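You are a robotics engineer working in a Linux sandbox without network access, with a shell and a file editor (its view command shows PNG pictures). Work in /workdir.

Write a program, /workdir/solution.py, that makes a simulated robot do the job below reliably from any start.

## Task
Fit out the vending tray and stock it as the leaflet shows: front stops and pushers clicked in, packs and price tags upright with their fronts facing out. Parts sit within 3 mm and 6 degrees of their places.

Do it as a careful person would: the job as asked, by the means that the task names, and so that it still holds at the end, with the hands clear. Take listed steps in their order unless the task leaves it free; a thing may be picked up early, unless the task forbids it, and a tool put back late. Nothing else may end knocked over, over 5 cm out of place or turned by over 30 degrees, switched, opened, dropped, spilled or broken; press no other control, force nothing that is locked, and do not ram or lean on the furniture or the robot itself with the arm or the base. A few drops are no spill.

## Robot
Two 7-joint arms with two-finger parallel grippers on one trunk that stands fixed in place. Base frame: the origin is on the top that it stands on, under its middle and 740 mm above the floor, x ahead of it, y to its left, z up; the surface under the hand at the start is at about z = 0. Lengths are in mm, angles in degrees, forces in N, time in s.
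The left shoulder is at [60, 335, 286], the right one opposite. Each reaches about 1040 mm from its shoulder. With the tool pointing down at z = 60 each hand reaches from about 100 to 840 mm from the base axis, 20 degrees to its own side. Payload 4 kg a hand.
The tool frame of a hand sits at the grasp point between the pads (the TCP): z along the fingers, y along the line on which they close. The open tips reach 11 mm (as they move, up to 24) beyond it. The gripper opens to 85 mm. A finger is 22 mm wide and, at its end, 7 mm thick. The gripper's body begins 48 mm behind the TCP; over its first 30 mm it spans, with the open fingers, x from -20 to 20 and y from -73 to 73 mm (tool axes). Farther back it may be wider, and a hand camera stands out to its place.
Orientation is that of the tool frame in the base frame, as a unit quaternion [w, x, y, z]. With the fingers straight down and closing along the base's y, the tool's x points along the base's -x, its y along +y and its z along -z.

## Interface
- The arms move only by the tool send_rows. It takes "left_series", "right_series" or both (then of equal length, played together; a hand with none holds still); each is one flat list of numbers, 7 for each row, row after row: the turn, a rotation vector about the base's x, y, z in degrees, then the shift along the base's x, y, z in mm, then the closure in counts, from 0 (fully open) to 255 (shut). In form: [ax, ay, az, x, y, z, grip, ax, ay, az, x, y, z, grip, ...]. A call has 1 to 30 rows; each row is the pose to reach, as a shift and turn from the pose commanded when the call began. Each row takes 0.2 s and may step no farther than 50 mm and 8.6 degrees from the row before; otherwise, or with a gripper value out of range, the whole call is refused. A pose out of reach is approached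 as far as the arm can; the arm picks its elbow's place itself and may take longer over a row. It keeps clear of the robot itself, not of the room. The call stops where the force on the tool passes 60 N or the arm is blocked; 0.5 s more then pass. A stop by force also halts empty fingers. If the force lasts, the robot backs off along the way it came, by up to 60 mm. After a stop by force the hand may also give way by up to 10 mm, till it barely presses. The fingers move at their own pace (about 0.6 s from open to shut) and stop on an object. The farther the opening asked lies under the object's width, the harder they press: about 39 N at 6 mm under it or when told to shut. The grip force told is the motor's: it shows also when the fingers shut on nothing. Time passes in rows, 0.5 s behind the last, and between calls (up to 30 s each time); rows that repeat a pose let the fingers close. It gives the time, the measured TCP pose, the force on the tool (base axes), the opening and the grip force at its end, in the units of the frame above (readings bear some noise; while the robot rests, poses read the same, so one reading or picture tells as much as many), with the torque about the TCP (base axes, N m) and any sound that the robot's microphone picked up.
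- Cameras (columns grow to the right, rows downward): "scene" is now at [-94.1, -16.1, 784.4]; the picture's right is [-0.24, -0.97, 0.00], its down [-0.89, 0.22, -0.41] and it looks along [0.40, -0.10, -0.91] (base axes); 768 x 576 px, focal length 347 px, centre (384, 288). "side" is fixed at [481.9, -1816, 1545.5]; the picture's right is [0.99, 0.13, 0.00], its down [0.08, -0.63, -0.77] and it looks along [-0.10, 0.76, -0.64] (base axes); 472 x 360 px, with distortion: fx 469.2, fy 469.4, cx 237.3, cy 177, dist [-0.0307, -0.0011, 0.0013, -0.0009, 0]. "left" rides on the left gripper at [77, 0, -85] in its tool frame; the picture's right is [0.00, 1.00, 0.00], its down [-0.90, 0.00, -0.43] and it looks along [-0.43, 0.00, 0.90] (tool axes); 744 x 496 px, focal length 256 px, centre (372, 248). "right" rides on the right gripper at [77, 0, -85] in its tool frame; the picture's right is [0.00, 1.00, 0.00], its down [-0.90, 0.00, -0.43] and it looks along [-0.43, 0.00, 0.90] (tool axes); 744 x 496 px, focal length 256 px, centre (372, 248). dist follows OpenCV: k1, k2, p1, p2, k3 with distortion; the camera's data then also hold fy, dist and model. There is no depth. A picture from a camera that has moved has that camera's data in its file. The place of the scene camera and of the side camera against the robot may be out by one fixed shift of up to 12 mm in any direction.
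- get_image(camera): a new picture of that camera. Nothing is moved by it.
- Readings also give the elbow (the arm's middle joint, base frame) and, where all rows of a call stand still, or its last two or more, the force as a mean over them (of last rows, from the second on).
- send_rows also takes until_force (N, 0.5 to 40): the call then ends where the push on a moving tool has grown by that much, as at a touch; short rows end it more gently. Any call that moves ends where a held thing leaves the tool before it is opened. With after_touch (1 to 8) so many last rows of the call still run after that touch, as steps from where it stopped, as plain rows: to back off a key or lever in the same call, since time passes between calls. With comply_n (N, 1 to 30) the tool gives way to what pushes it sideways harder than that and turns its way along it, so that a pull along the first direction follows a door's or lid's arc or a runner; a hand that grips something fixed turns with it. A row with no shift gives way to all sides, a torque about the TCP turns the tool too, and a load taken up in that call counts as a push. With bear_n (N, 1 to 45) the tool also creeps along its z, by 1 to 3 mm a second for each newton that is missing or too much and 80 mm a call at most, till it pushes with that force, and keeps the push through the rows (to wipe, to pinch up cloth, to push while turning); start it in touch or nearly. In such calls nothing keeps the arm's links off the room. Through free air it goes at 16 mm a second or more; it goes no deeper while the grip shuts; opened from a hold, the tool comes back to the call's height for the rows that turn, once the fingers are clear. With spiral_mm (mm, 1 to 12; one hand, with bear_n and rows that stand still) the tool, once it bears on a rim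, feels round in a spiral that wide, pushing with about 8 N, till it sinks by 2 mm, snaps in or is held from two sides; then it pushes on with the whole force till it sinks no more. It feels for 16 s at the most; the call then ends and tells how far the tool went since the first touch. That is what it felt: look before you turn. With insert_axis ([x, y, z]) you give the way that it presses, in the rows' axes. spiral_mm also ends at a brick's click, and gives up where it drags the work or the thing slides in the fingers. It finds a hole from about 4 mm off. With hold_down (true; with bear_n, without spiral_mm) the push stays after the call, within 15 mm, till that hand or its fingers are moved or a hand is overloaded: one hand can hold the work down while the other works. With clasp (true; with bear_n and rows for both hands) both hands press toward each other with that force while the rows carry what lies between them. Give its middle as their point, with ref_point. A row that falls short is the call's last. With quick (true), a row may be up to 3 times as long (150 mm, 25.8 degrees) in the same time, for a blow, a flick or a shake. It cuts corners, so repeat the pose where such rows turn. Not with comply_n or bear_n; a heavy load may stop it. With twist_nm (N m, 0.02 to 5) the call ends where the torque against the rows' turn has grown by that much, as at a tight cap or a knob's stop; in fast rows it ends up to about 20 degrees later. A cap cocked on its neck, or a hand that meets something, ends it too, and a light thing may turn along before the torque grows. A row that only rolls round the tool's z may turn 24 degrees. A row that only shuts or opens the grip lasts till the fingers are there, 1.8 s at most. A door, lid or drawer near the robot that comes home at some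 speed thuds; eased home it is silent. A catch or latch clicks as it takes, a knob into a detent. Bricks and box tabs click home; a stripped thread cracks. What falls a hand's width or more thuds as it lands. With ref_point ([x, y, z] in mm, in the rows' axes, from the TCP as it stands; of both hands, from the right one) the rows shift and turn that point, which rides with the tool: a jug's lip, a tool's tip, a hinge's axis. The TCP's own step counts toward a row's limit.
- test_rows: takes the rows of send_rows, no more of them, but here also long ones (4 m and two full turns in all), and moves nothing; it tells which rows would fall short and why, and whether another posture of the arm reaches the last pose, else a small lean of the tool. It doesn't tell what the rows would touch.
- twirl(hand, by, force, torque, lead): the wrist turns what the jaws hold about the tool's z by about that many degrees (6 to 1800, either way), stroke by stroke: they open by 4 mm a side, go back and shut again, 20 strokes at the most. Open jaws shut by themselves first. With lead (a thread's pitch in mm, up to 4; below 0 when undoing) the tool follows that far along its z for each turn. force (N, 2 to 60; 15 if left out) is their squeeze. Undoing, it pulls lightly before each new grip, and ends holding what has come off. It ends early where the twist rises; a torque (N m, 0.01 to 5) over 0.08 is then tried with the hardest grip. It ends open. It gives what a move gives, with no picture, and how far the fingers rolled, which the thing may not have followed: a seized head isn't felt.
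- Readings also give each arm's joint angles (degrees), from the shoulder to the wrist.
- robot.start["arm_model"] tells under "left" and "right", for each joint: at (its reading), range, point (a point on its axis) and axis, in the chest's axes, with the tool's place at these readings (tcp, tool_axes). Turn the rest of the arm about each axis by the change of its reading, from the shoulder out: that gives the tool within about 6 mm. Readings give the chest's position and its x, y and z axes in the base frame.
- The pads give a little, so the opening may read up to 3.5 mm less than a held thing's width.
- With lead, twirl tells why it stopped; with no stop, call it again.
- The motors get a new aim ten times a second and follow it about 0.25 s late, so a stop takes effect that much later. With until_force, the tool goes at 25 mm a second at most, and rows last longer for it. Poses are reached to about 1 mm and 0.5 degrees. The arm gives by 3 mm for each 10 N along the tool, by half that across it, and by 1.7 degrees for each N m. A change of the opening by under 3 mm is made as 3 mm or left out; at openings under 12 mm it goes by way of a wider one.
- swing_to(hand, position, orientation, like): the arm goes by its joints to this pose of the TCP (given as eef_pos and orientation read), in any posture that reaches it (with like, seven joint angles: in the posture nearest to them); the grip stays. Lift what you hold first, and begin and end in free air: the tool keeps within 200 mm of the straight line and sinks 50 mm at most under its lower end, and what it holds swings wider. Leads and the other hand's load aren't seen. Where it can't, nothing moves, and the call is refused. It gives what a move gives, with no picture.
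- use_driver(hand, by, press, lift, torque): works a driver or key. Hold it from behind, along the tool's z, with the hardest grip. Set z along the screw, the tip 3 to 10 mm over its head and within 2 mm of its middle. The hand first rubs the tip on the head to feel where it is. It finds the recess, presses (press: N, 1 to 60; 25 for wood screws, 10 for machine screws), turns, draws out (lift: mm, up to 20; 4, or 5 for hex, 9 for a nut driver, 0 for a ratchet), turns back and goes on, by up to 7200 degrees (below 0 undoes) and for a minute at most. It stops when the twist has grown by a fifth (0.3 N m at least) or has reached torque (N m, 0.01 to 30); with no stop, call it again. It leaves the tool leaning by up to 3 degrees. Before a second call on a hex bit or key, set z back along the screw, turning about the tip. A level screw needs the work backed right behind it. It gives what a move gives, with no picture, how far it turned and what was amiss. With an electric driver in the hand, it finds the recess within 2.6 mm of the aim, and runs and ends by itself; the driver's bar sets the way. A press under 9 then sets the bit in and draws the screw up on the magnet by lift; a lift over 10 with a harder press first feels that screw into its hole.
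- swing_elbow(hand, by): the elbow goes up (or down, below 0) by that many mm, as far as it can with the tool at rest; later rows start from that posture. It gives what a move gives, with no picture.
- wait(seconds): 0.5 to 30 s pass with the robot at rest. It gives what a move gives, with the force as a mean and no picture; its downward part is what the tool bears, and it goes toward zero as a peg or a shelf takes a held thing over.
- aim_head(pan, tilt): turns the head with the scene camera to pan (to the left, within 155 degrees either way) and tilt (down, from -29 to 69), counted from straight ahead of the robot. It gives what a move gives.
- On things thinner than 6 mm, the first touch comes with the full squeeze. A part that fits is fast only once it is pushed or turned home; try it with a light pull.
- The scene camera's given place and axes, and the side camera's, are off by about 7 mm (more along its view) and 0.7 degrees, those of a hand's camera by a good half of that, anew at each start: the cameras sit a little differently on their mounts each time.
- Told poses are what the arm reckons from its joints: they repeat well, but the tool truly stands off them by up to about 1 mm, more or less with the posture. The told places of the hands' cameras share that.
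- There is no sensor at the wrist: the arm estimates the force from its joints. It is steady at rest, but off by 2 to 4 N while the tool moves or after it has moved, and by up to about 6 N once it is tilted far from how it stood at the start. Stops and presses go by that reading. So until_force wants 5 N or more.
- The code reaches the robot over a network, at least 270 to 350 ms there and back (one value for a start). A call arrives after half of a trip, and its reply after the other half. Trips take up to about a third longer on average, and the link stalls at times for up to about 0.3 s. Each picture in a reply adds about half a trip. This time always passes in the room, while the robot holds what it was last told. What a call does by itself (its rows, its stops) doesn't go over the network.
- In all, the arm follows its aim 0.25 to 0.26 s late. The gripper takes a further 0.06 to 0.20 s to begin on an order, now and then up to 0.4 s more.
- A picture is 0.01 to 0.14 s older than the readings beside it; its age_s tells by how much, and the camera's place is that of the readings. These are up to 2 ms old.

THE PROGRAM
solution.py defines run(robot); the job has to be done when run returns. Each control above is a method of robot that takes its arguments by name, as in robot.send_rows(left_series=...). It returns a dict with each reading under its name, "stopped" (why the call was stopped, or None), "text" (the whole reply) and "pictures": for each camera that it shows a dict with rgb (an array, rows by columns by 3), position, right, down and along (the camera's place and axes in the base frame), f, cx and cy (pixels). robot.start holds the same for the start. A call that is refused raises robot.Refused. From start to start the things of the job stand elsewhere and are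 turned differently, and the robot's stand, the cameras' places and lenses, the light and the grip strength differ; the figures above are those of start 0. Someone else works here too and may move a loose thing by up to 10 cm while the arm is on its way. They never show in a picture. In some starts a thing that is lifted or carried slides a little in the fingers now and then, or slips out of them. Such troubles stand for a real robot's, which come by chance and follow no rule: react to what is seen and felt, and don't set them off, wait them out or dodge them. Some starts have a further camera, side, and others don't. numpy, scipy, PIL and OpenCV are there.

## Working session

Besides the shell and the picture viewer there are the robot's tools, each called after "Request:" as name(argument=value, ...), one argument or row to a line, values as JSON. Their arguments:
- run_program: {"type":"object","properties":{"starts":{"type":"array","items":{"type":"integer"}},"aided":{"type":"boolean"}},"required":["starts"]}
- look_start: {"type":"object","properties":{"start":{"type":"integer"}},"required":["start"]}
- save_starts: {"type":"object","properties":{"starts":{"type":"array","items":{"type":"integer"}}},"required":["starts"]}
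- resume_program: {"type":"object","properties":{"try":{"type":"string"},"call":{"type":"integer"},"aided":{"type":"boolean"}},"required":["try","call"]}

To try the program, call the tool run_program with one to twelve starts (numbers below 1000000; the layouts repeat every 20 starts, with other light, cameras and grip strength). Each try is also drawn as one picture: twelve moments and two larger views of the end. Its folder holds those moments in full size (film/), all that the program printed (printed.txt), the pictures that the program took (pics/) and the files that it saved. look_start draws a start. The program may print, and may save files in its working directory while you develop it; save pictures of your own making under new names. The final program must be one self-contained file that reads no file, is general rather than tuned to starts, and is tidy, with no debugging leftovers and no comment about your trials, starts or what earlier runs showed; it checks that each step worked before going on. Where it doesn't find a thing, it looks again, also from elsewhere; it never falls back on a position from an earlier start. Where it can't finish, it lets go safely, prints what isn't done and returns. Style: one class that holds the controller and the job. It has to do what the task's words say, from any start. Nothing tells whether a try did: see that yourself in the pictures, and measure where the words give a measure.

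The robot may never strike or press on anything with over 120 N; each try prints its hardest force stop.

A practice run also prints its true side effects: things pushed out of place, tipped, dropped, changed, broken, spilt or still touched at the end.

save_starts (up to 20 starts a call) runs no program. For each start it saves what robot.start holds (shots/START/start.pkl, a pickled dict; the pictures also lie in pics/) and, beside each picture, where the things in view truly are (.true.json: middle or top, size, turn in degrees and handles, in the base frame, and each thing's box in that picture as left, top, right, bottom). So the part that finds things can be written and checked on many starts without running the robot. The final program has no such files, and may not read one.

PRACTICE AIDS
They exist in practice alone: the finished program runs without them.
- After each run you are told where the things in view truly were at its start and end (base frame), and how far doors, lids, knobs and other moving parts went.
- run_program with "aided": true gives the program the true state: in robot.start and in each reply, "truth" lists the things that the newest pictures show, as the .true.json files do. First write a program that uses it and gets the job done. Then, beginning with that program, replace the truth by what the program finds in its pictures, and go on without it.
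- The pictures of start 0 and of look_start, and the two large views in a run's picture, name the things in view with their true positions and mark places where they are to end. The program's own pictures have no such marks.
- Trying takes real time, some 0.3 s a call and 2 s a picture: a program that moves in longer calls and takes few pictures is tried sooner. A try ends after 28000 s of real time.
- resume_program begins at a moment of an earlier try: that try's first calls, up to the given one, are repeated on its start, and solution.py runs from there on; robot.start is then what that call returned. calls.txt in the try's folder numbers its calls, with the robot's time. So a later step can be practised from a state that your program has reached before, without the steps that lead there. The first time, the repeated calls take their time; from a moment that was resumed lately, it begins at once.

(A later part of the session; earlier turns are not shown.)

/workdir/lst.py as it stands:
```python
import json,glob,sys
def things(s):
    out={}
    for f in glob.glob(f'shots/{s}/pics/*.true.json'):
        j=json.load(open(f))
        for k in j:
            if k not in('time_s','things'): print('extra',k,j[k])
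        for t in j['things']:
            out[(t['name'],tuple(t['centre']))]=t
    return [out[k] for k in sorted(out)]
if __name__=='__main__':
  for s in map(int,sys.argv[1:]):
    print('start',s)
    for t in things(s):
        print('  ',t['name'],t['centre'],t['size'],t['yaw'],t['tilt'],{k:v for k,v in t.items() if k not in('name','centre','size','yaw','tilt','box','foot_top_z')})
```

View /workdir/pics/m0.png

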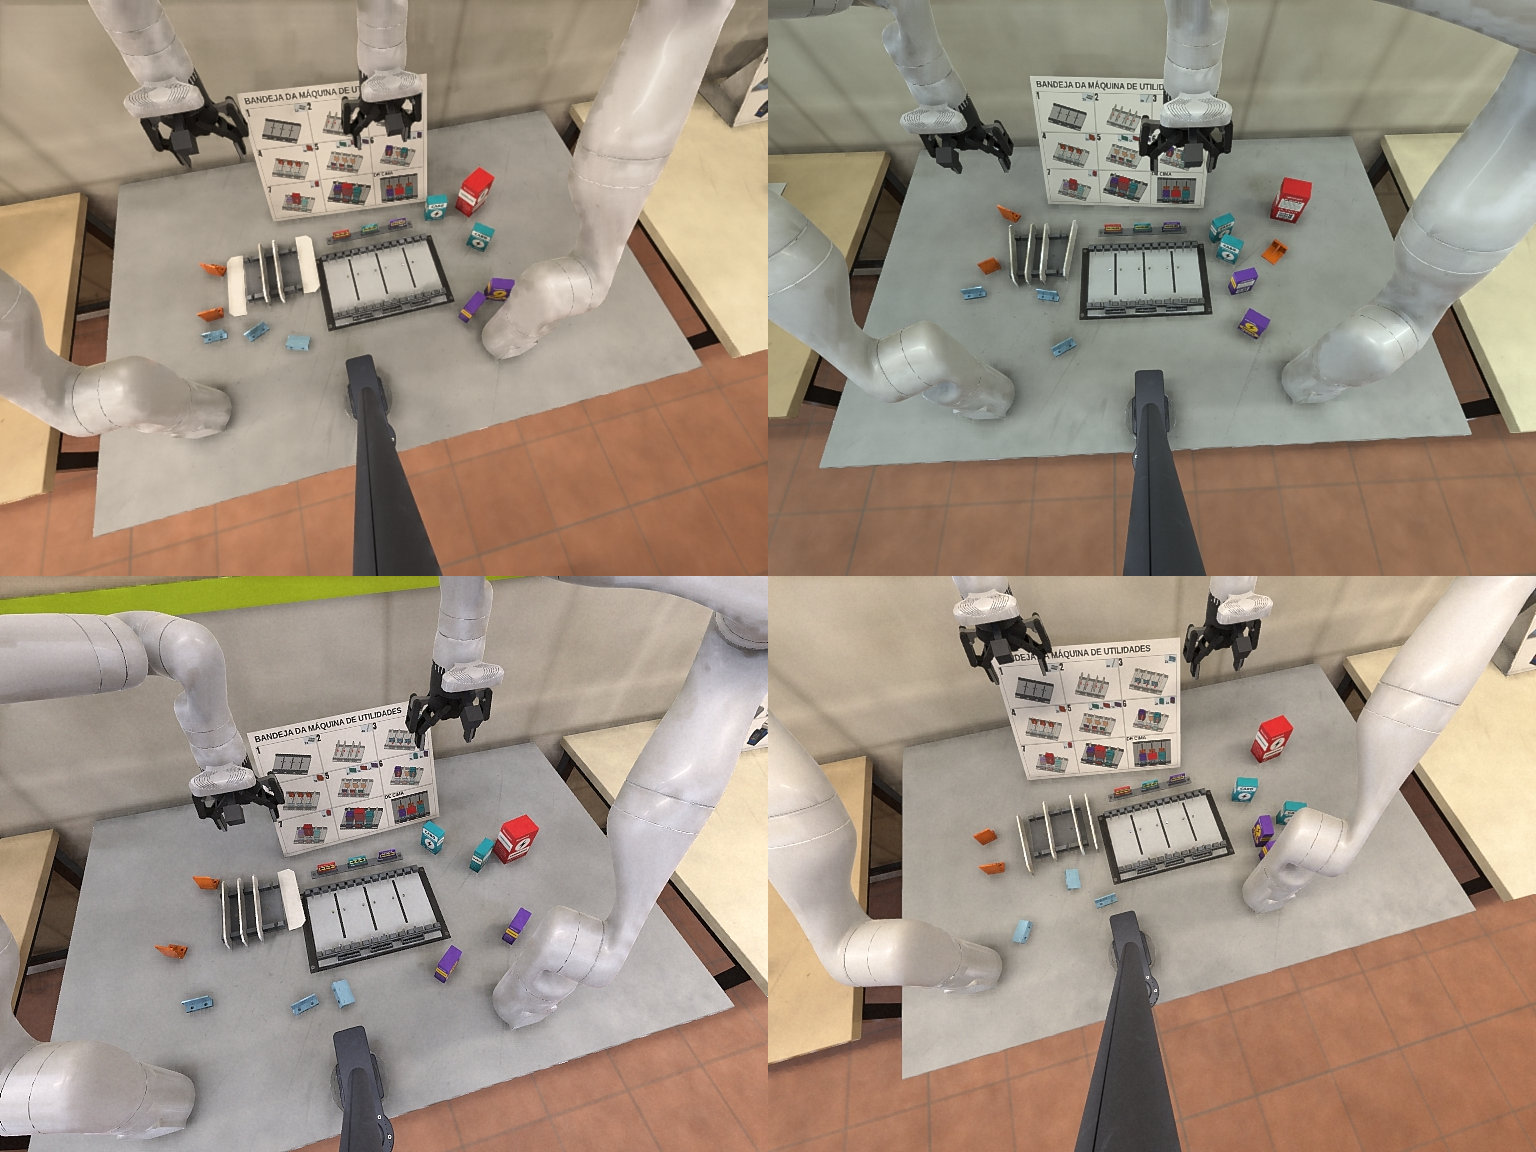

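View /workdir/pics/m1.png

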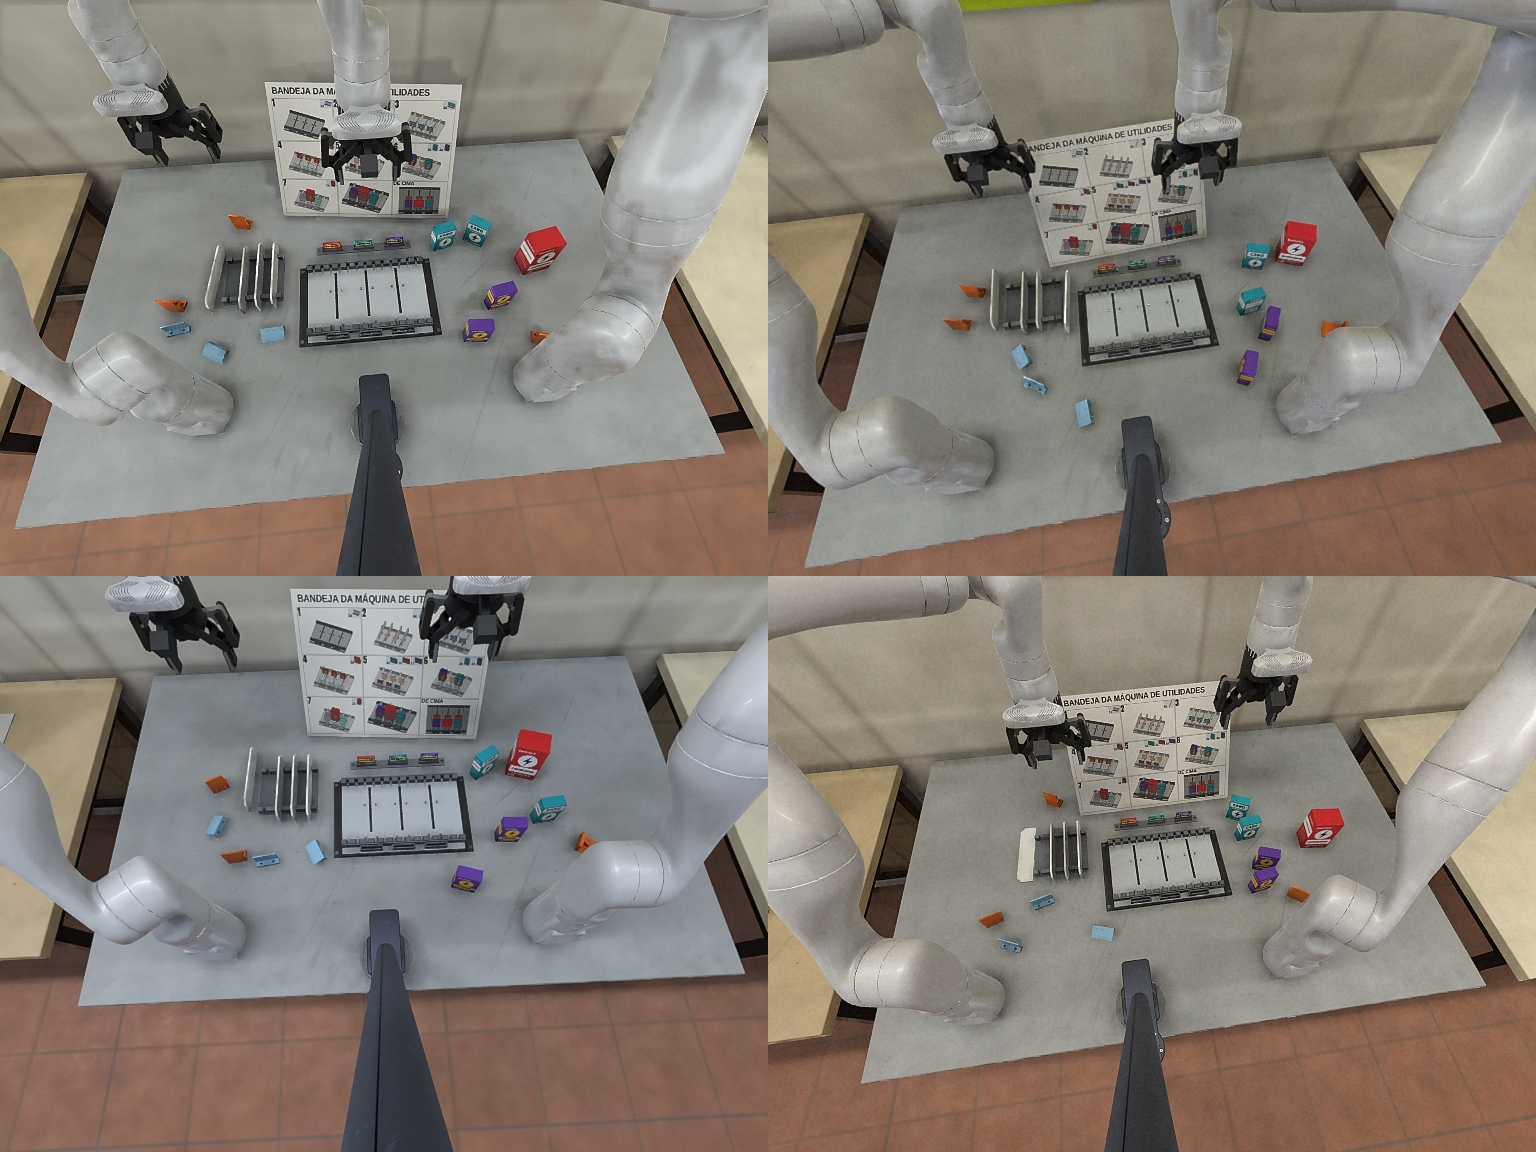

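View /workdir/pics/m2.png

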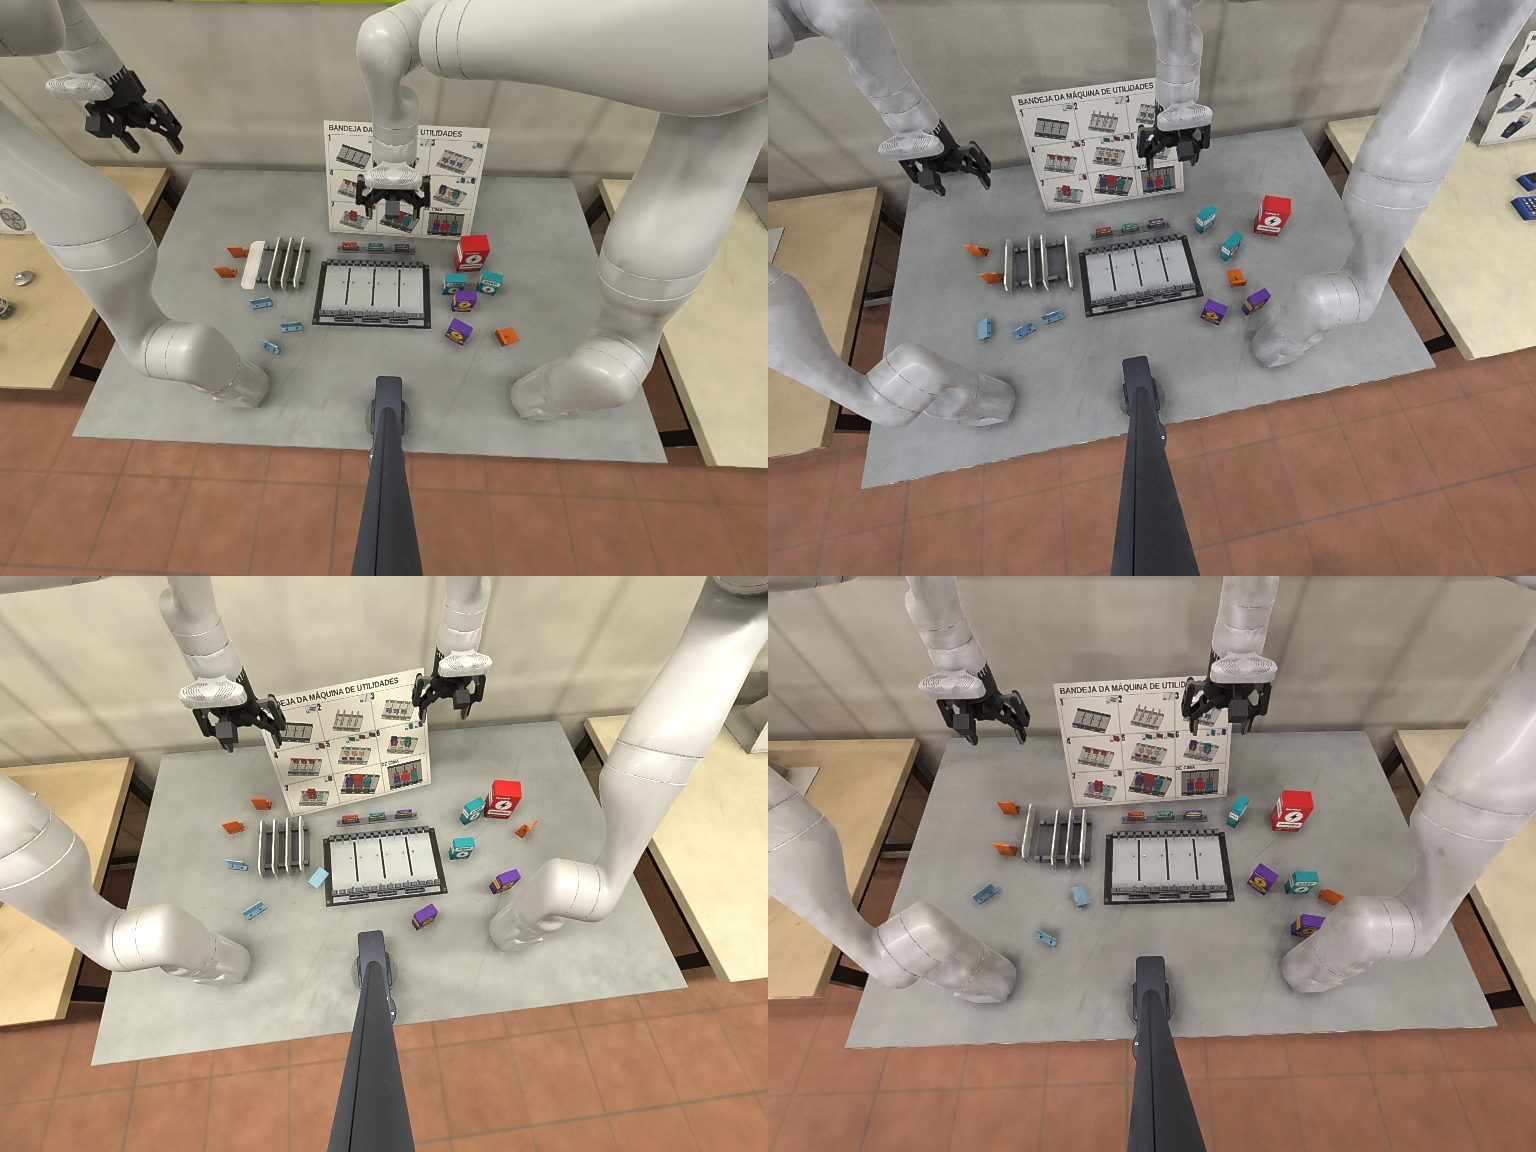

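```bash
cd /workdir; python3 lst.py 10 11 12 13 14 15 16 17 18 19 | sed 's/\.0//g; s/ {}//' | grep -v "price tag" | sed 's/\[[0-9]*, [0-9]*, [0-9]*\] \(-\?[0-9]* [0-9]*\)$/\1/'
```

```text
start 10
   data cable pack [276, -254, 37] -91 0
   data cable pack [386, -309, 37] -68 0
   front stop [178, 277, 15] -60 0
   front stop [251, 121, 4] -39 107
   lane divider [348, 159, 24] -90 0
   lane divider [348, 193, 24] -90 0
   lane divider [348, 227, 24] -90 0
   lane divider [348, 261, 24] -90 0
   lane pusher [429, 345, 25] -79 0
   lane pusher [498, 270, 25] -96 0
   small battery pack [108, -128, 37] -66 0
   small battery pack [173, -340, 37] -77 0
   wall charger pack [403, -391, 53] -102 0
start 11
   data cable pack [249, -355, 37] -91 0
   data cable pack [456, -238, 37] 143 0
   front stop [142, 228, 15] -119 0
   front stop [244, 159, 3] 25 116
   lane divider [398, 159, 24] -90 0
   lane divider [398, 193, 24] -90 0
   lane divider [398, 227, 24] -90 0
   lane divider [422, 300, 20] -90 0
   lane pusher [375, 349, 25] -101 0
   lane pusher [503, 362, 25] -91 0
   small battery pack [145, -347, 37] -101 0
   small battery pack [260, -267, 37] -132 0
   wall charger pack [442, -368, 53] -95 0
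start 12
   data cable pack [160, -324, 37] -58 0
   data cable pack [339, -227, 37] -149 0
   front stop [161, 164, 15] -104 0
   front stop [183, 296, 15] -103 0
   lane divider [298, 193, 24] -90 0
   lane divider [298, 227, 24] -90 0
   lane divider [298, 287, 20] -94 0
   lane divider [338, 122, 20] -91 0
   lane pusher [135, 239, 25] -74 0
   lane pusher [447, 251, 25] -102 0
   small battery pack [115, -251, 37] -112 0
   small battery pack [303, -301, 37] -98 0
   wall charger pack [354, -427, 53] -102 0
start 13
   data cable pack [312, -279, 37] -1 0
   data cable pack [438, -259, 37] -88 0
   front stop [186, 102, 15] -93 0
   front stop [271, 218, 15] -79 0
   lane divider [398, 193, 24] -90 0
   lane divider [403, 130, 20] -91 0
   lane divider [405, 285, 20] -87 0
   lane divider [412, 261, 24] -90 0
   lane pusher [336, 337, 25] -86 0
   lane pusher [384, 374, 25] -72 0
   small battery pack [215, -260, 37] -110 0
   small battery pack [248, -370, 37] -101 0
   wall charger pack [437, -358, 53] -106 0
start 14
   data cable pack [260, -272, 37] -171 0
   data cable pack [280, -394, 37] -72 0
   front stop [39, 136, 15] -109 0
   front stop [147, 157, 3] -155 116
   lane divider [275, 121, 20] -99 0
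   lane divider [298, 193, 24] -90 0
   lane divider [298, 227, 24] -90 0
   lane divider [298, 261, 24] -90 0
   lane pusher [282, 361, 25] -86 0
   lane pusher [409, 335, 25] -75 0
   small battery pack [63, -194, 37] -112 0
   small battery pack [179, -306, 37] -73 0
   wall charger pack [397, -452, 53] -30 0
start 15
   data cable pack [312, -303, 37] -81 0
   data cable pack [408, -314, 37] 165 0
   front stop [143, -35, 3] -111 116
   front stop [153, 194, 15] -115 0
   lane divider [398, 109, 24] -90 0
   lane divider [398, 177, 24] -90 0
   lane divider [407, 234, 20] -93 0
   lane divider [409, 82, 20] -89 0
   lane pusher [485, 281, 25] -58 0
   lane pusher [559, 251, 25] -83 0
   small battery pack [149, -323, 37] -85 0
   small battery pack [240, -305, 37] -83 0
   wall charger pack [527, -423, 53] -105 0
start 16
   data cable pack [266, -276, 37] 154 0
   data cable pack [435, -188, 37] -83 0
   front stop [196, 259, 15] -98 0
   front stop [248, 358, 15] -74 0
   lane divider [383, 384, 20] -86 0
   lane divider [398, 259, 24] -90 0
   lane divider [398, 293, 24] -90 0
   lane divider [398, 327, 24] -90 0
   lane pusher [380, 486, 25] -91 0
   lane pusher [435, 437, 25] -73 0
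   small battery pack [160, -154, 37] -82 0
   small battery pack [266, -208, 37] -100 0
   wall charger pack [408, -314, 53] 68 0
start 17
   data cable pack [234, -212, 37] -74 0
   data cable pack [306, -214, 37] -82 0
   front stop [114, 84, 3] -81 116
   front stop [167, 211, 15] -87 0
   lane divider [348, 243, 24] -90 0
   lane divider [348, 277, 24] -90 0
   lane divider [349, 333, 20] -90 0
   lane divider [359, 168, 5] -90 83
   lane pusher [325, 415, 25] -84 0
   lane pusher [461, 296, 25] -98 0
   small battery pack [142, -266, 37] -150 0
   small battery pack [145, -199, 37] -85 0
   wall charger pack [459, -379, 53] 31 0
start 18
   data cable pack [362, -285, 37] -106 0
   data cable pack [445, -271, 37] -120 0
   front stop [224, 276, 15] -130 0
   front stop [266, 157, 3] -178 116
   lane divider [395, 291, 20] -92 0
   lane divider [398, 193, 24] -90 0
   lane divider [398, 227, 24] -90 0
   lane divider [421, 120, 5] -131 88
   lane pusher [365, 375, 25] -110 0
   lane pusher [509, 313, 25] -100 0
   small battery pack [152, -253, 37] -104 0
   small battery pack [272, -280, 37] 62 0
   wall charger pack [453, -415, 53] -83 0
start 19
   data cable pack [241, -325, 37] 175 0
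   data cable pack [402, -284, 37] -14 0
   front stop [151, 60, 3] -150 116
   front stop [163, 205, 15] -90 0
   lane divider [398, 131, 20] -84 0
   lane divider [398, 193, 24] -90 0
   lane divider [398, 227, 24] -90 0
   lane divider [462, 298, 2] 100 90
   lane pusher [359, 359, 25] -88 0
   lane pusher [419, 367, 25] -118 0
   small battery pack [162, -187, 37] -138 0
   small battery pack [165, -343, 37] -58 0
   wall charger pack [393, -454, 53] -56 0
```

```bash
cd /workdir; cat > base.py <<'E'
import numpy as np, cv2, pickle, json
from scipy.spatial.transform import Rotation as Rot
DOWN = np.diag([-1.0, 1.0, -1.0])
CAM_AT = np.array([77.0, 0, -85])
def rz(a): return Rot.from_euler('z', a, degrees=True).as_matrix()
def ry(a): return Rot.from_euler('y', a, degrees=True).as_matrix()
def rx(a): return Rot.from_euler('x', a, degrees=True).as_matrix()
def quat(q): return Rot.from_quat([q[1], q[2], q[3], q[0]]).as_matrix()
class Base:
    def __init__(s, robot):
        s.robot = robot; s.r = robot.start
        s.p = {h: np.array(s.r[h + '_eef_pos'], float) for h in ('left', 'right')}
        s.R = {h: quat(s.r[h + '_orientation']) for h in ('left', 'right')}
        s.g = {h: int(np.clip(round((85 - s.r[h + '_finger_gap']) * 3), 0, 255)) for h in ('left', 'right')}
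        s.n = 0
    def pose(s, h):
        return np.array(s.r[h + '_eef_pos'], float), quat(s.r[h + '_orientation'])
    def move(s, h, p=None, R=None, g=None, step=45, astep=8, hold=0, **kw):
        p = s.p[h] if p is None else np.array(p, float)
        R = s.R[h] if R is None else R
        g = s.g[h] if g is None else g
        while True:
            d = p - s.p[h]; w = np.degrees(Rot.from_matrix(R @ s.R[h].T).as_rotvec())
            n = max(1, int(np.ceil(max(np.linalg.norm(d) / step, np.linalg.norm(w) / astep))))
            m = min(n, 30 - hold)
            rows = [list(w * (i + 1) / n) + list(d * (i + 1) / n) + [g] for i in range(m)]
            rows += [rows[-1]] * hold
            s.r = s.robot.send_rows(**{h + '_series': [float(x) for r in rows for x in r]}, **kw)
            s.g[h] = g
            if s.r['stopped']:
                print('STOP', h, s.r['stopped']); s.p[h], s.R[h] = s.pose(h); return s.r
            s.p[h] = s.p[h] + d * m / n; s.R[h] = Rot.from_rotvec(np.radians(w * m / n)).as_matrix() @ s.R[h]
            if m == n: break
        e = np.linalg.norm(s.pose(h)[0] - s.p[h])
        if e > 3: print('off', h, e, s.p[h], s.pose(h)[0])
        return s.r
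    def snap(s, cam, name=None):
        r = s.robot.get_image(camera=cam); pic = r['pictures'][cam]
        s.n += 1
        pickle.dump(dict(pic=pic, r={k: v for k, v in r.items() if k != 'pictures'}), open(f'snap_{name or s.n}.pkl', 'wb'))
        return pic
    def cam_to(s, h, target, dist, R, up=12):
        a = np.radians(25.5 + up * -1)
        axis = np.array([-np.sin(a), 0, np.cos(a)])
        c = np.array(target, float) - dist * (R @ axis)
        return c - R @ CAM_AT
E
cat > mk.sh <<'E'
#!/bin/bash
cat base.py "$1" > solution.py
E
chmod +x mk.sh
cat > e1.py <<'E'
def run(robot):
    s = Base(robot)
    print([t for t in robot.start.get('truth', [])])
    s.move('left', [330, 330, 320])
    r = s.move('right', [300, -100, 250], DOWN)
    print(r['text'], r.keys(), r['pictures'].keys())
    s.snap('right', 'over')
    # leaflet
    R = ry(-25) @ DOWN
    for i,(y,z,x) in enumerate([(-10,220,560),(-100,220,560),(-190,220,560),(-10,130,530),(-100,130,530),(-190,130,530),(-10,50,500),(-100,50,500),(-190,50,500)]):
        p = s.cam_to('right', [x, y, z], 200, R, up=15)
        print(p)
        s.move('right', p, R)
        s.snap('right', f'leaf{i}')
    s.move('right', [300, -100, 250], DOWN)
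    for i,p in enumerate([[330,-100,120],[260,-100,70],[330,-100,70],[400,-100,70]]):
        s.move('right', p, DOWN); s.snap('right', f'tray{i}')
    s.move('right', [300, -100, 250], DOWN)
    s.snap('scene','sc')
E
./mk.sh e1.py
```

```text
(no output)
```

Request:
run_program(
  starts=[0],
  aided=true,
)

```text
start 0: the program ran to its end; ended at 37 s after 32 calls; force stops 0; side effects: none; picture: runs/002_start0/film.png
truly, at the start (base frame, mm): lane divider middle [342.0, 252.0, 2.0], turned 88.0 degrees; lane divider middle [348.0, 177.0, 24.0], turned -90.0 degrees; lane divider middle [348.0, 143.0, 24.0], turned -90.0 degrees; lane divider middle [360.0, 73.0, 6.0], turned 128.0 degrees; price tag middle [413.0, -175.0, 20.0], turned -90.0 degrees; small battery pack middle [164.0, -353.0, 37.0], turned -111.0 degrees; small battery pack middle [138.0, -277.0, 37.0], turned -56.0 degrees; price tag middle [413.0, -25.0, 20.0], turned -90.0 degrees; wall charger pack middle [435.0, -387.0, 53.0], turned -58.0 degrees; price tag middle [413.0, -100.0, 20.0], turned -90.0 degrees; data cable pack middle [424.0, -280.0, 37.0], turned -96.0 degrees; data cable pack middle [310.0, -362.0, 37.0], turned -131.0 degrees; front stop middle [162.0, 125.0, 3.0], turned 72.0 degrees; lane pusher middle [278.0, 308.0, 25.0], turned -86.0 degrees; front stop middle [207.0, 211.0, 15.0], turned -65.0 degrees; lane pusher middle [395.0, 295.0, 25.0], turned -119.0 degrees
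truly, at the end (base frame, mm): lane divider middle [342.0, 252.0, 2.0], turned 88.0 degrees; lane divider middle [348.0, 177.0, 24.0], turned -90.0 degrees; lane divider middle [348.0, 143.0, 24.0], turned -90.0 degrees; lane divider middle [360.0, 73.0, 6.0], turned 128.0 degrees; price tag middle [413.0, -175.0, 20.0], turned -90.0 degrees; small battery pack middle [164.0, -353.0, 37.0], turned -111.0 degrees; small battery pack middle [138.0, -277.0, 37.0], turned -56.0 degrees; price tag middle [413.0, -25.0, 20.0], turned -90.0 degrees; wall charger pack middle [435.0, -387.0, 53.0], turned -58.0 degrees; price tag middle [413.0, -100.0, 20.0], turned -90.0 degrees; data cable pack middle [424.0, -280.0, 37.0], turned -96.0 degrees; data cable pack middle [310.0, -362.0, 37.0], turned -131.0 degrees; front stop middle [162.0, 125.0, 3.0], turned 72.0 degrees; lane pusher middle [278.0, 308.0, 25.0], turned -86.0 degrees; front stop middle [207.0, 211.0, 15.0], turned -65.0 degrees; lane pusher middle [395.0, 295.0, 25.0], turned -119.0 degrees
cable pack', 'centre': [424.0, -280.0, 37.0], 'size': [50.0, 25.0, 74.0], 'yaw': -96.0, 'tilt': 0, 'foot_top_z': [0.0, 74.0]}, {'name': 'data cable pack', 'centre': [310.0, -362.0, 37.0], 'size': [50.0, 25.0, 74.0], 'yaw': -131.0, 'tilt': 0, 'foot_top_z': [0.0, 74.0]}, {'name': 'front stop', 'centre': [162.0, 125.0, 3.0], 'size': [50.0, 14.0, 30.0], 'yaw': 72.0, 'tilt': 116, 'foot_top_z': [-10.0, 16.0]}, {'name': 'lane pusher', 'centre': [278.0, 308.0, 25.0], 'size': [40.0, 25.0, 50.0], 'yaw': -86.0, 'tilt': 0, 'foot_top_z': [0.0, 50.0]}, {'name': 'front stop', 'centre': [207.0, 211.0, 15.0], 'size': [50.0, 14.0, 30.0], 'yaw': -65.0, 'tilt': 0, 'foot_top_z': [0.0, 30.0]}, {'name': 'lane pusher', 'centre': [395.0, 295.0,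 25.0], 'size': [40.0, 25.0, 50.0], 'yaw': -119.0, 'tilt': 0, 'foot_top_z': [0.0, 50.0]}]
clock: 5.1
left_eef_pos: [329.8, 330.1, 319.9]
left_orientation: [-0.001, 0.001, 1.0, 0.0]
left_wrist_force: [0.9, -0.5, -0.9]
left_wrist_torque: [0.02, -0.09, -0.02]
left_finger_gap: 85.2
left_finger_force: 0.1
left_joint angles: [33.1, -6.4, 29.8, 109.4, 3.3, 76.3, 175.8]
left_elbow: [26.9, 359.0, 704.1]
right_eef_pos: [299.8, -100.0, 249.4]
right_orientation: [0.002, 0.0, 1.0, 0.001]
right_wrist_force: [0.1, -1.5, 0.1]
right_wrist_torque: [0.29, -0.08, 0.11]
right_finger_gap: 85.2
right_finger_force: 0.0
right_joint angles: [6.1, 10.9, -43.8, 109.1, 8.5, 63.1, 126.8]
right_elbow: [136.0, -329.1, 700.0]
right joints allow a turn about the tool's z of: [310.0, -120.0]
chest position: [0.1, 0.1, 285.9]
chest axes: [[1.0, 0.0, 0.0], [0.0, 1.0, 0.0], [0.0, 0.0, 1.0]]
head pan, tilt: [-13.8, 65.9] dict_keys(['stopped', 'text', 'clock', 'left_eef_pos', 'left_orientation', 'left_wrist_force', 'left_wrist_torque', 'left_finger_gap', 'left_finger_force', 'left_joint angles', 'left_elbow', 'right_eef_pos', 'right_orientation', 'right_wrist_force', 'right_wrist_torque', 'right_finger_gap', 'right_finger_force', 'right_joint angles', 'right_elbow', "right joints allow a turn about the tool's z of", 'chest position', 'chest axes', 'head pan, tilt', 'truth', 'pictures']) dict_keys([])
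[549.56766071 -10.         338.32854793]
[ 549.56766071 -100.          338.32854793]
[ 549.56766071 -190.          338.32854793]
[519.56766071 -10.         248.32854793]
[ 519.56766071 -100.          248.32854793]
[ 519.56766071 -190.          248.32854793]
[489.56766071 -10.         168.32854793]
[ 489.56766071 -100.          168.32854793]
[ 489.56766071 -190.          168.32854793]
```

```bash
cd /workdir; ls -R runs/002_start0 | head -80; cat runs/002_start0/calls.txt | head -10
```

```text
runs/002_start0:
calls.txt
film
film.png
pics
printed.txt
snap_leaf0.pkl
snap_leaf1.pkl
snap_leaf2.pkl
snap_leaf3.pkl
snap_leaf4.pkl
snap_leaf5.pkl
snap_leaf6.pkl
snap_leaf7.pkl
snap_leaf8.pkl
snap_over.pkl
snap_sc.pkl
snap_tray0.pkl
snap_tray1.pkl
snap_tray2.pkl
snap_tray3.pkl
solution.py

runs/002_start0/film:
00_0s.png
01_5s.png
02_5s.png
03_10s.png
04_16s.png
05_23s.png
06_23s.png
07_29s.png
08_34s.png
09_37s.png
10_37s.png
11_37s.png

runs/002_start0/pics:
000_left.json
000_left.png
000_right.json
000_right.png
000_scene.json
000_scene.png
000_side.json
000_side.png
004_right.json
004_right.png
006_right.json
006_right.png
008_right.json
008_right.png
011_right.json
011_right.png
013_right.json
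013_right.png
016_right.json
016_right.png
018_right.json
018_right.png
020_right.json
020_right.png
023_right.json
023_right.png
025_right.json
025_right.png
029_right.json
029_right.png
031_right.json
031_right.png
033_right.json
033_right.png
036_right.json
036_right.png
038_scene.json
038_scene.png
1 3.3 s send_rows
2 5.1 s send_rows
3 5.5 s get_image
4 8.1 s send_rows
5 8.4 s get_image
6 10.1 s send_rows
7 10.4 s get_image
8 11.9 s send_rows
9 12.3 s get_image
10 14.6 s send_rows
```

```bash
cd /workdir; cat > mont.py <<'E'
import sys,pickle,numpy as np,cv2,glob
# usage: mont.py out cols scale rot files...   (file may end in :x0,y0,x1,y1)
out,cols,sc,rot=sys.argv[1],int(sys.argv[2]),float(sys.argv[3]),int(sys.argv[4])
ims=[]
for f in sys.argv[5:]:
    crop=None
    if ':' in f: f,c=f.split(':'); crop=list(map(int,c.split(',')))
    if f.endswith('pkl'): im=pickle.load(open(f,'rb'))['pic']['rgb'][:,:,::-1]
    else: im=cv2.imread(f)
    if crop: im=im[crop[1]:crop[3],crop[0]:crop[2]]
    if rot: im=im[::-1,::-1]
    ims.append(cv2.resize(np.ascontiguousarray(im),None,fx=sc,fy=sc,interpolation=cv2.INTER_CUBIC if sc>=1 else cv2.INTER_AREA))
h=max(i.shape[0] for i in ims); w=max(i.shape[1] for i in ims)
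rows=(len(ims)+cols-1)//cols
W=np.zeros((h*rows,w*cols,3),np.uint8)
for k,i in enumerate(ims): W[(k//cols)*h:(k//cols)*h+i.shape[0],(k%cols)*w:(k%cols)*w+i.shape[1]]=i
cv2.imwrite('pics/'+out+'.png',W)
E
R=runs/002_start0; python3 mont.py a 3 1 1 $(for i in 0 1 2 3 4 5 6 7 8; do echo $R/snap_leaf$i.pkl:120,0,620,330; done)
```

```text
(no output)
```

View /workdir/pics/a.png

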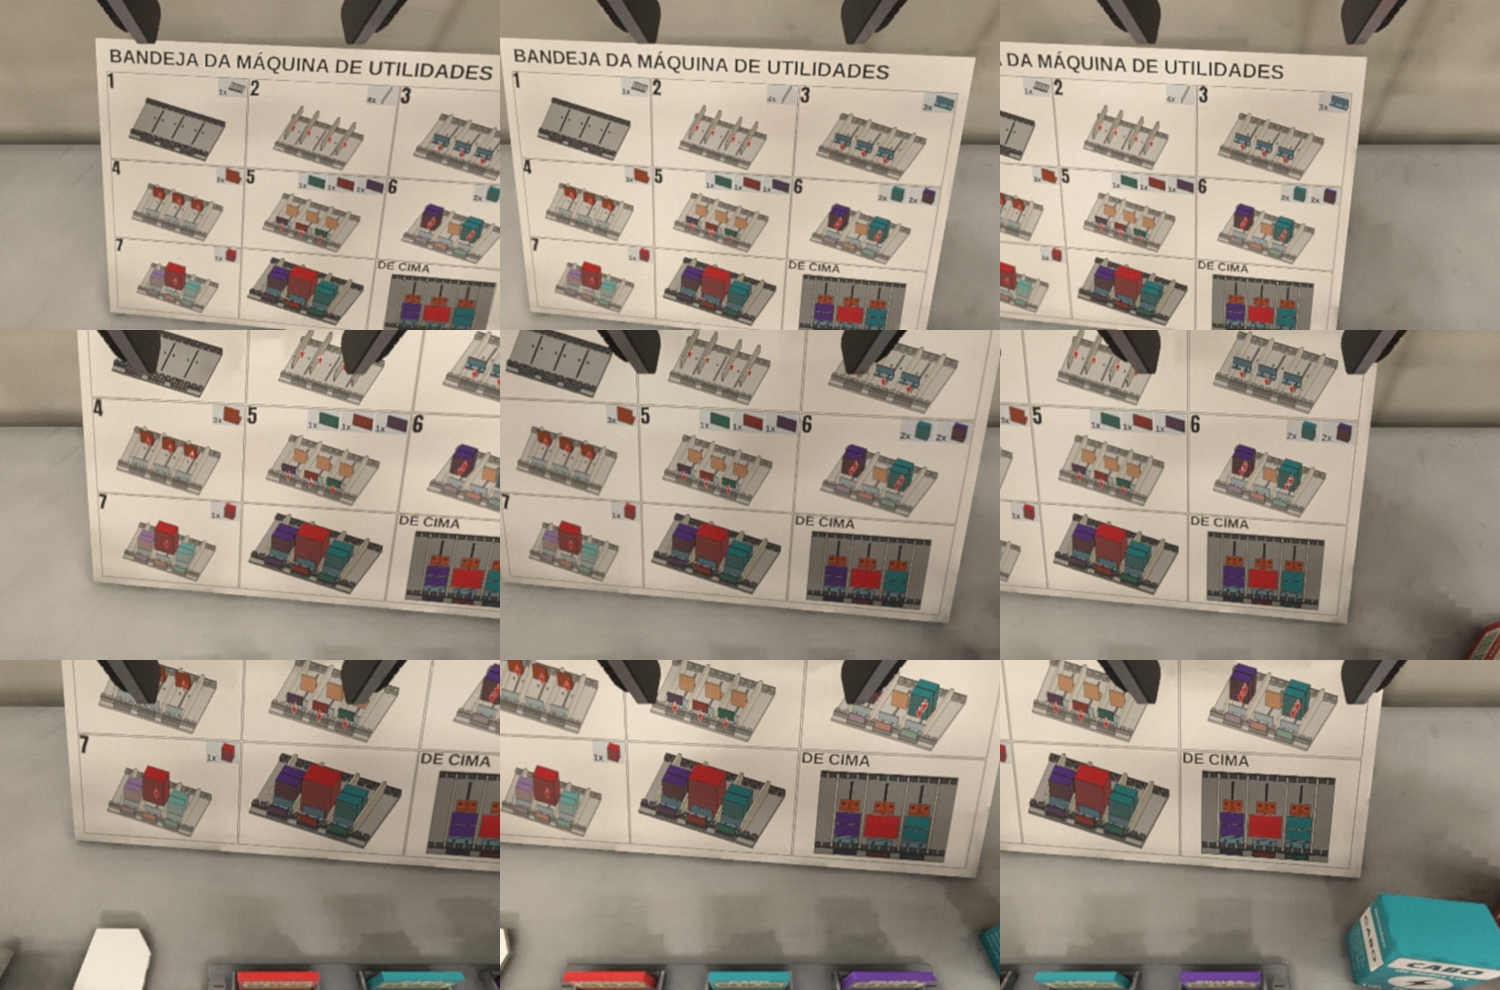

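```bash
cd /workdir; R=runs/002_start0; python3 mont.py a 2 1 1 $(for i in 0 1 2 3; do echo $R/snap_tray$i.pkl; done); python3 mont.py b 1 4 1 $R/snap_leaf7.pkl:130,100,500,260
```

```text
(no output)
```

View /workdir/pics/a.png

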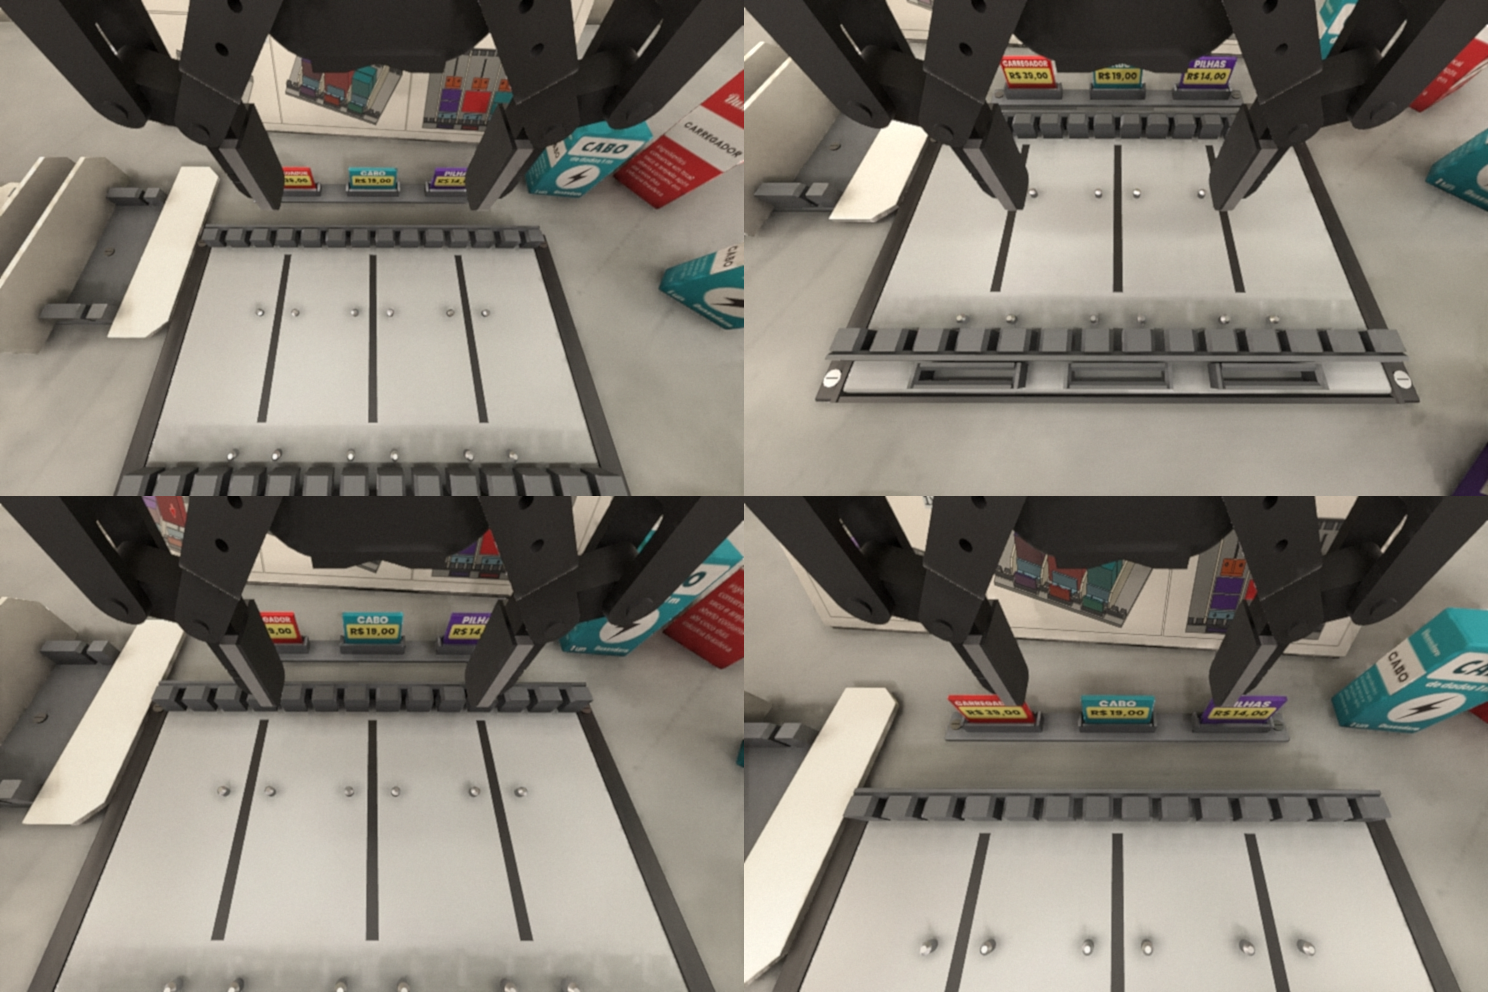

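View /workdir/pics/b.png

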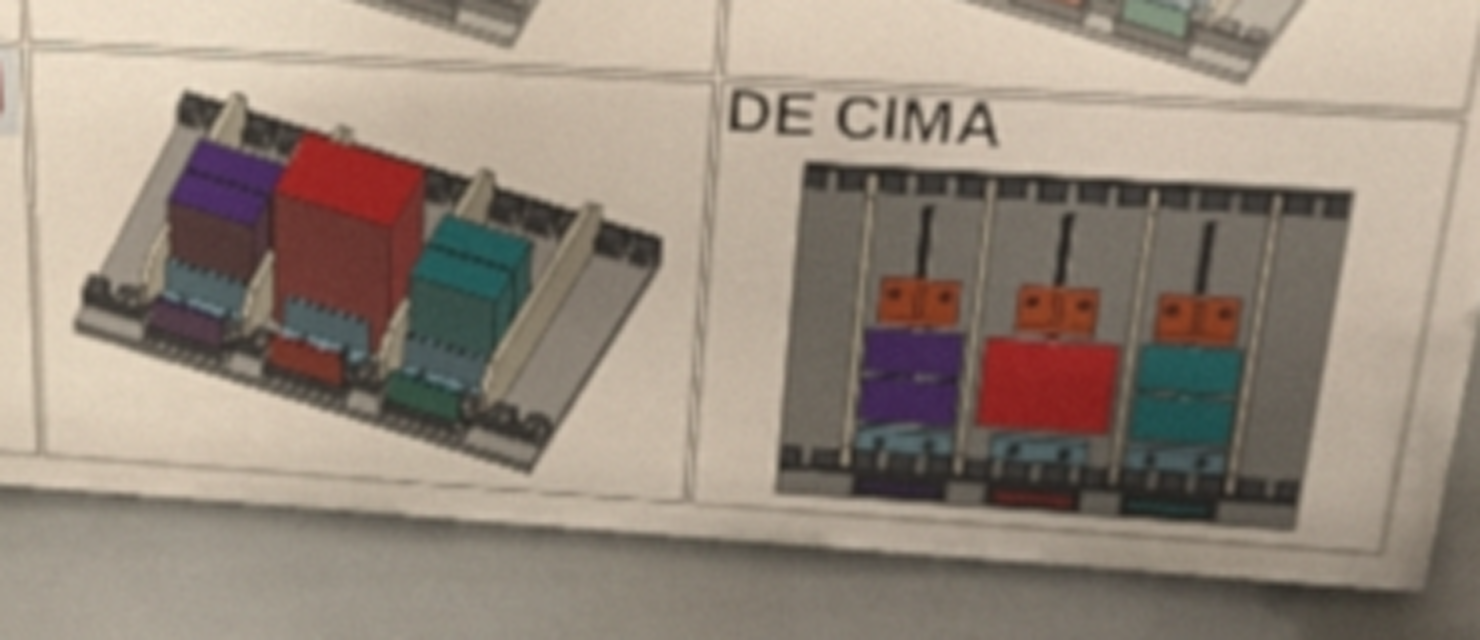

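```bash
cd /workdir; cat > e2.py <<'E'
def run(robot):
    s = Base(robot)
    h='left'
    s.move('right', [330, -300, 300])
    def orbit(name, c, yaws, dist=125, tilt=0):
        for y in yaws:
            R = rz(y) @ ry(-tilt) @ DOWN
            p = s.cam_to(h, c, dist, R, up=5)
            p[2] = max(p[2], 75)
            s.move(h, [p[0],p[1],max(p[2],100)], R)
            s.move(h, p, R)
            s.snap(h, f'{name}_{y}')
    s.move(h,[300,200,250],DOWN); s.snap(h,'over')
    orbit('stopU', [207,211,15], [-90,-20,25,90,170], 150)
    orbit('stopT', [162,125,5], [170,90,0,-60], 150)
    orbit('push', [278,308,25], [-60,0,90,170], 150)
    orbit('rack', [348,160,10], [90,0,-90], 170)
    orbit('divA', [342,252,10], [-90,90], 170)
    orbit('divB', [360,73,10], [90,-90], 170)
    orbit('tray', [200,-100,10], [-90,0], 150)
    s.move(h,[300,300,250],DOWN)
    h='right'
    R = ry(-25) @ DOWN
    for i,(y,z,x) in enumerate([(-100,160,570),(-190,160,570),(-10,100,540),(-100,100,540),(-190,100,540),(-190,40,510)]):
        p = s.cam_to('right', [x, y, z], 150, R, up=15)
        s.move('right', p+[-20,0,30], R)
        s.move('right', p, R, until_force=8)
        s.snap('right', f'leaf{i}')
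        s.move('right', p+[-20,0,30], R)
    s.move(h,[330,-330,250],DOWN); s.snap(h,'packs')
    s.move(h,[230,-380,250],DOWN); s.snap(h,'packs2')
E
./mk.sh e2.py
```

```text
(no output)
```

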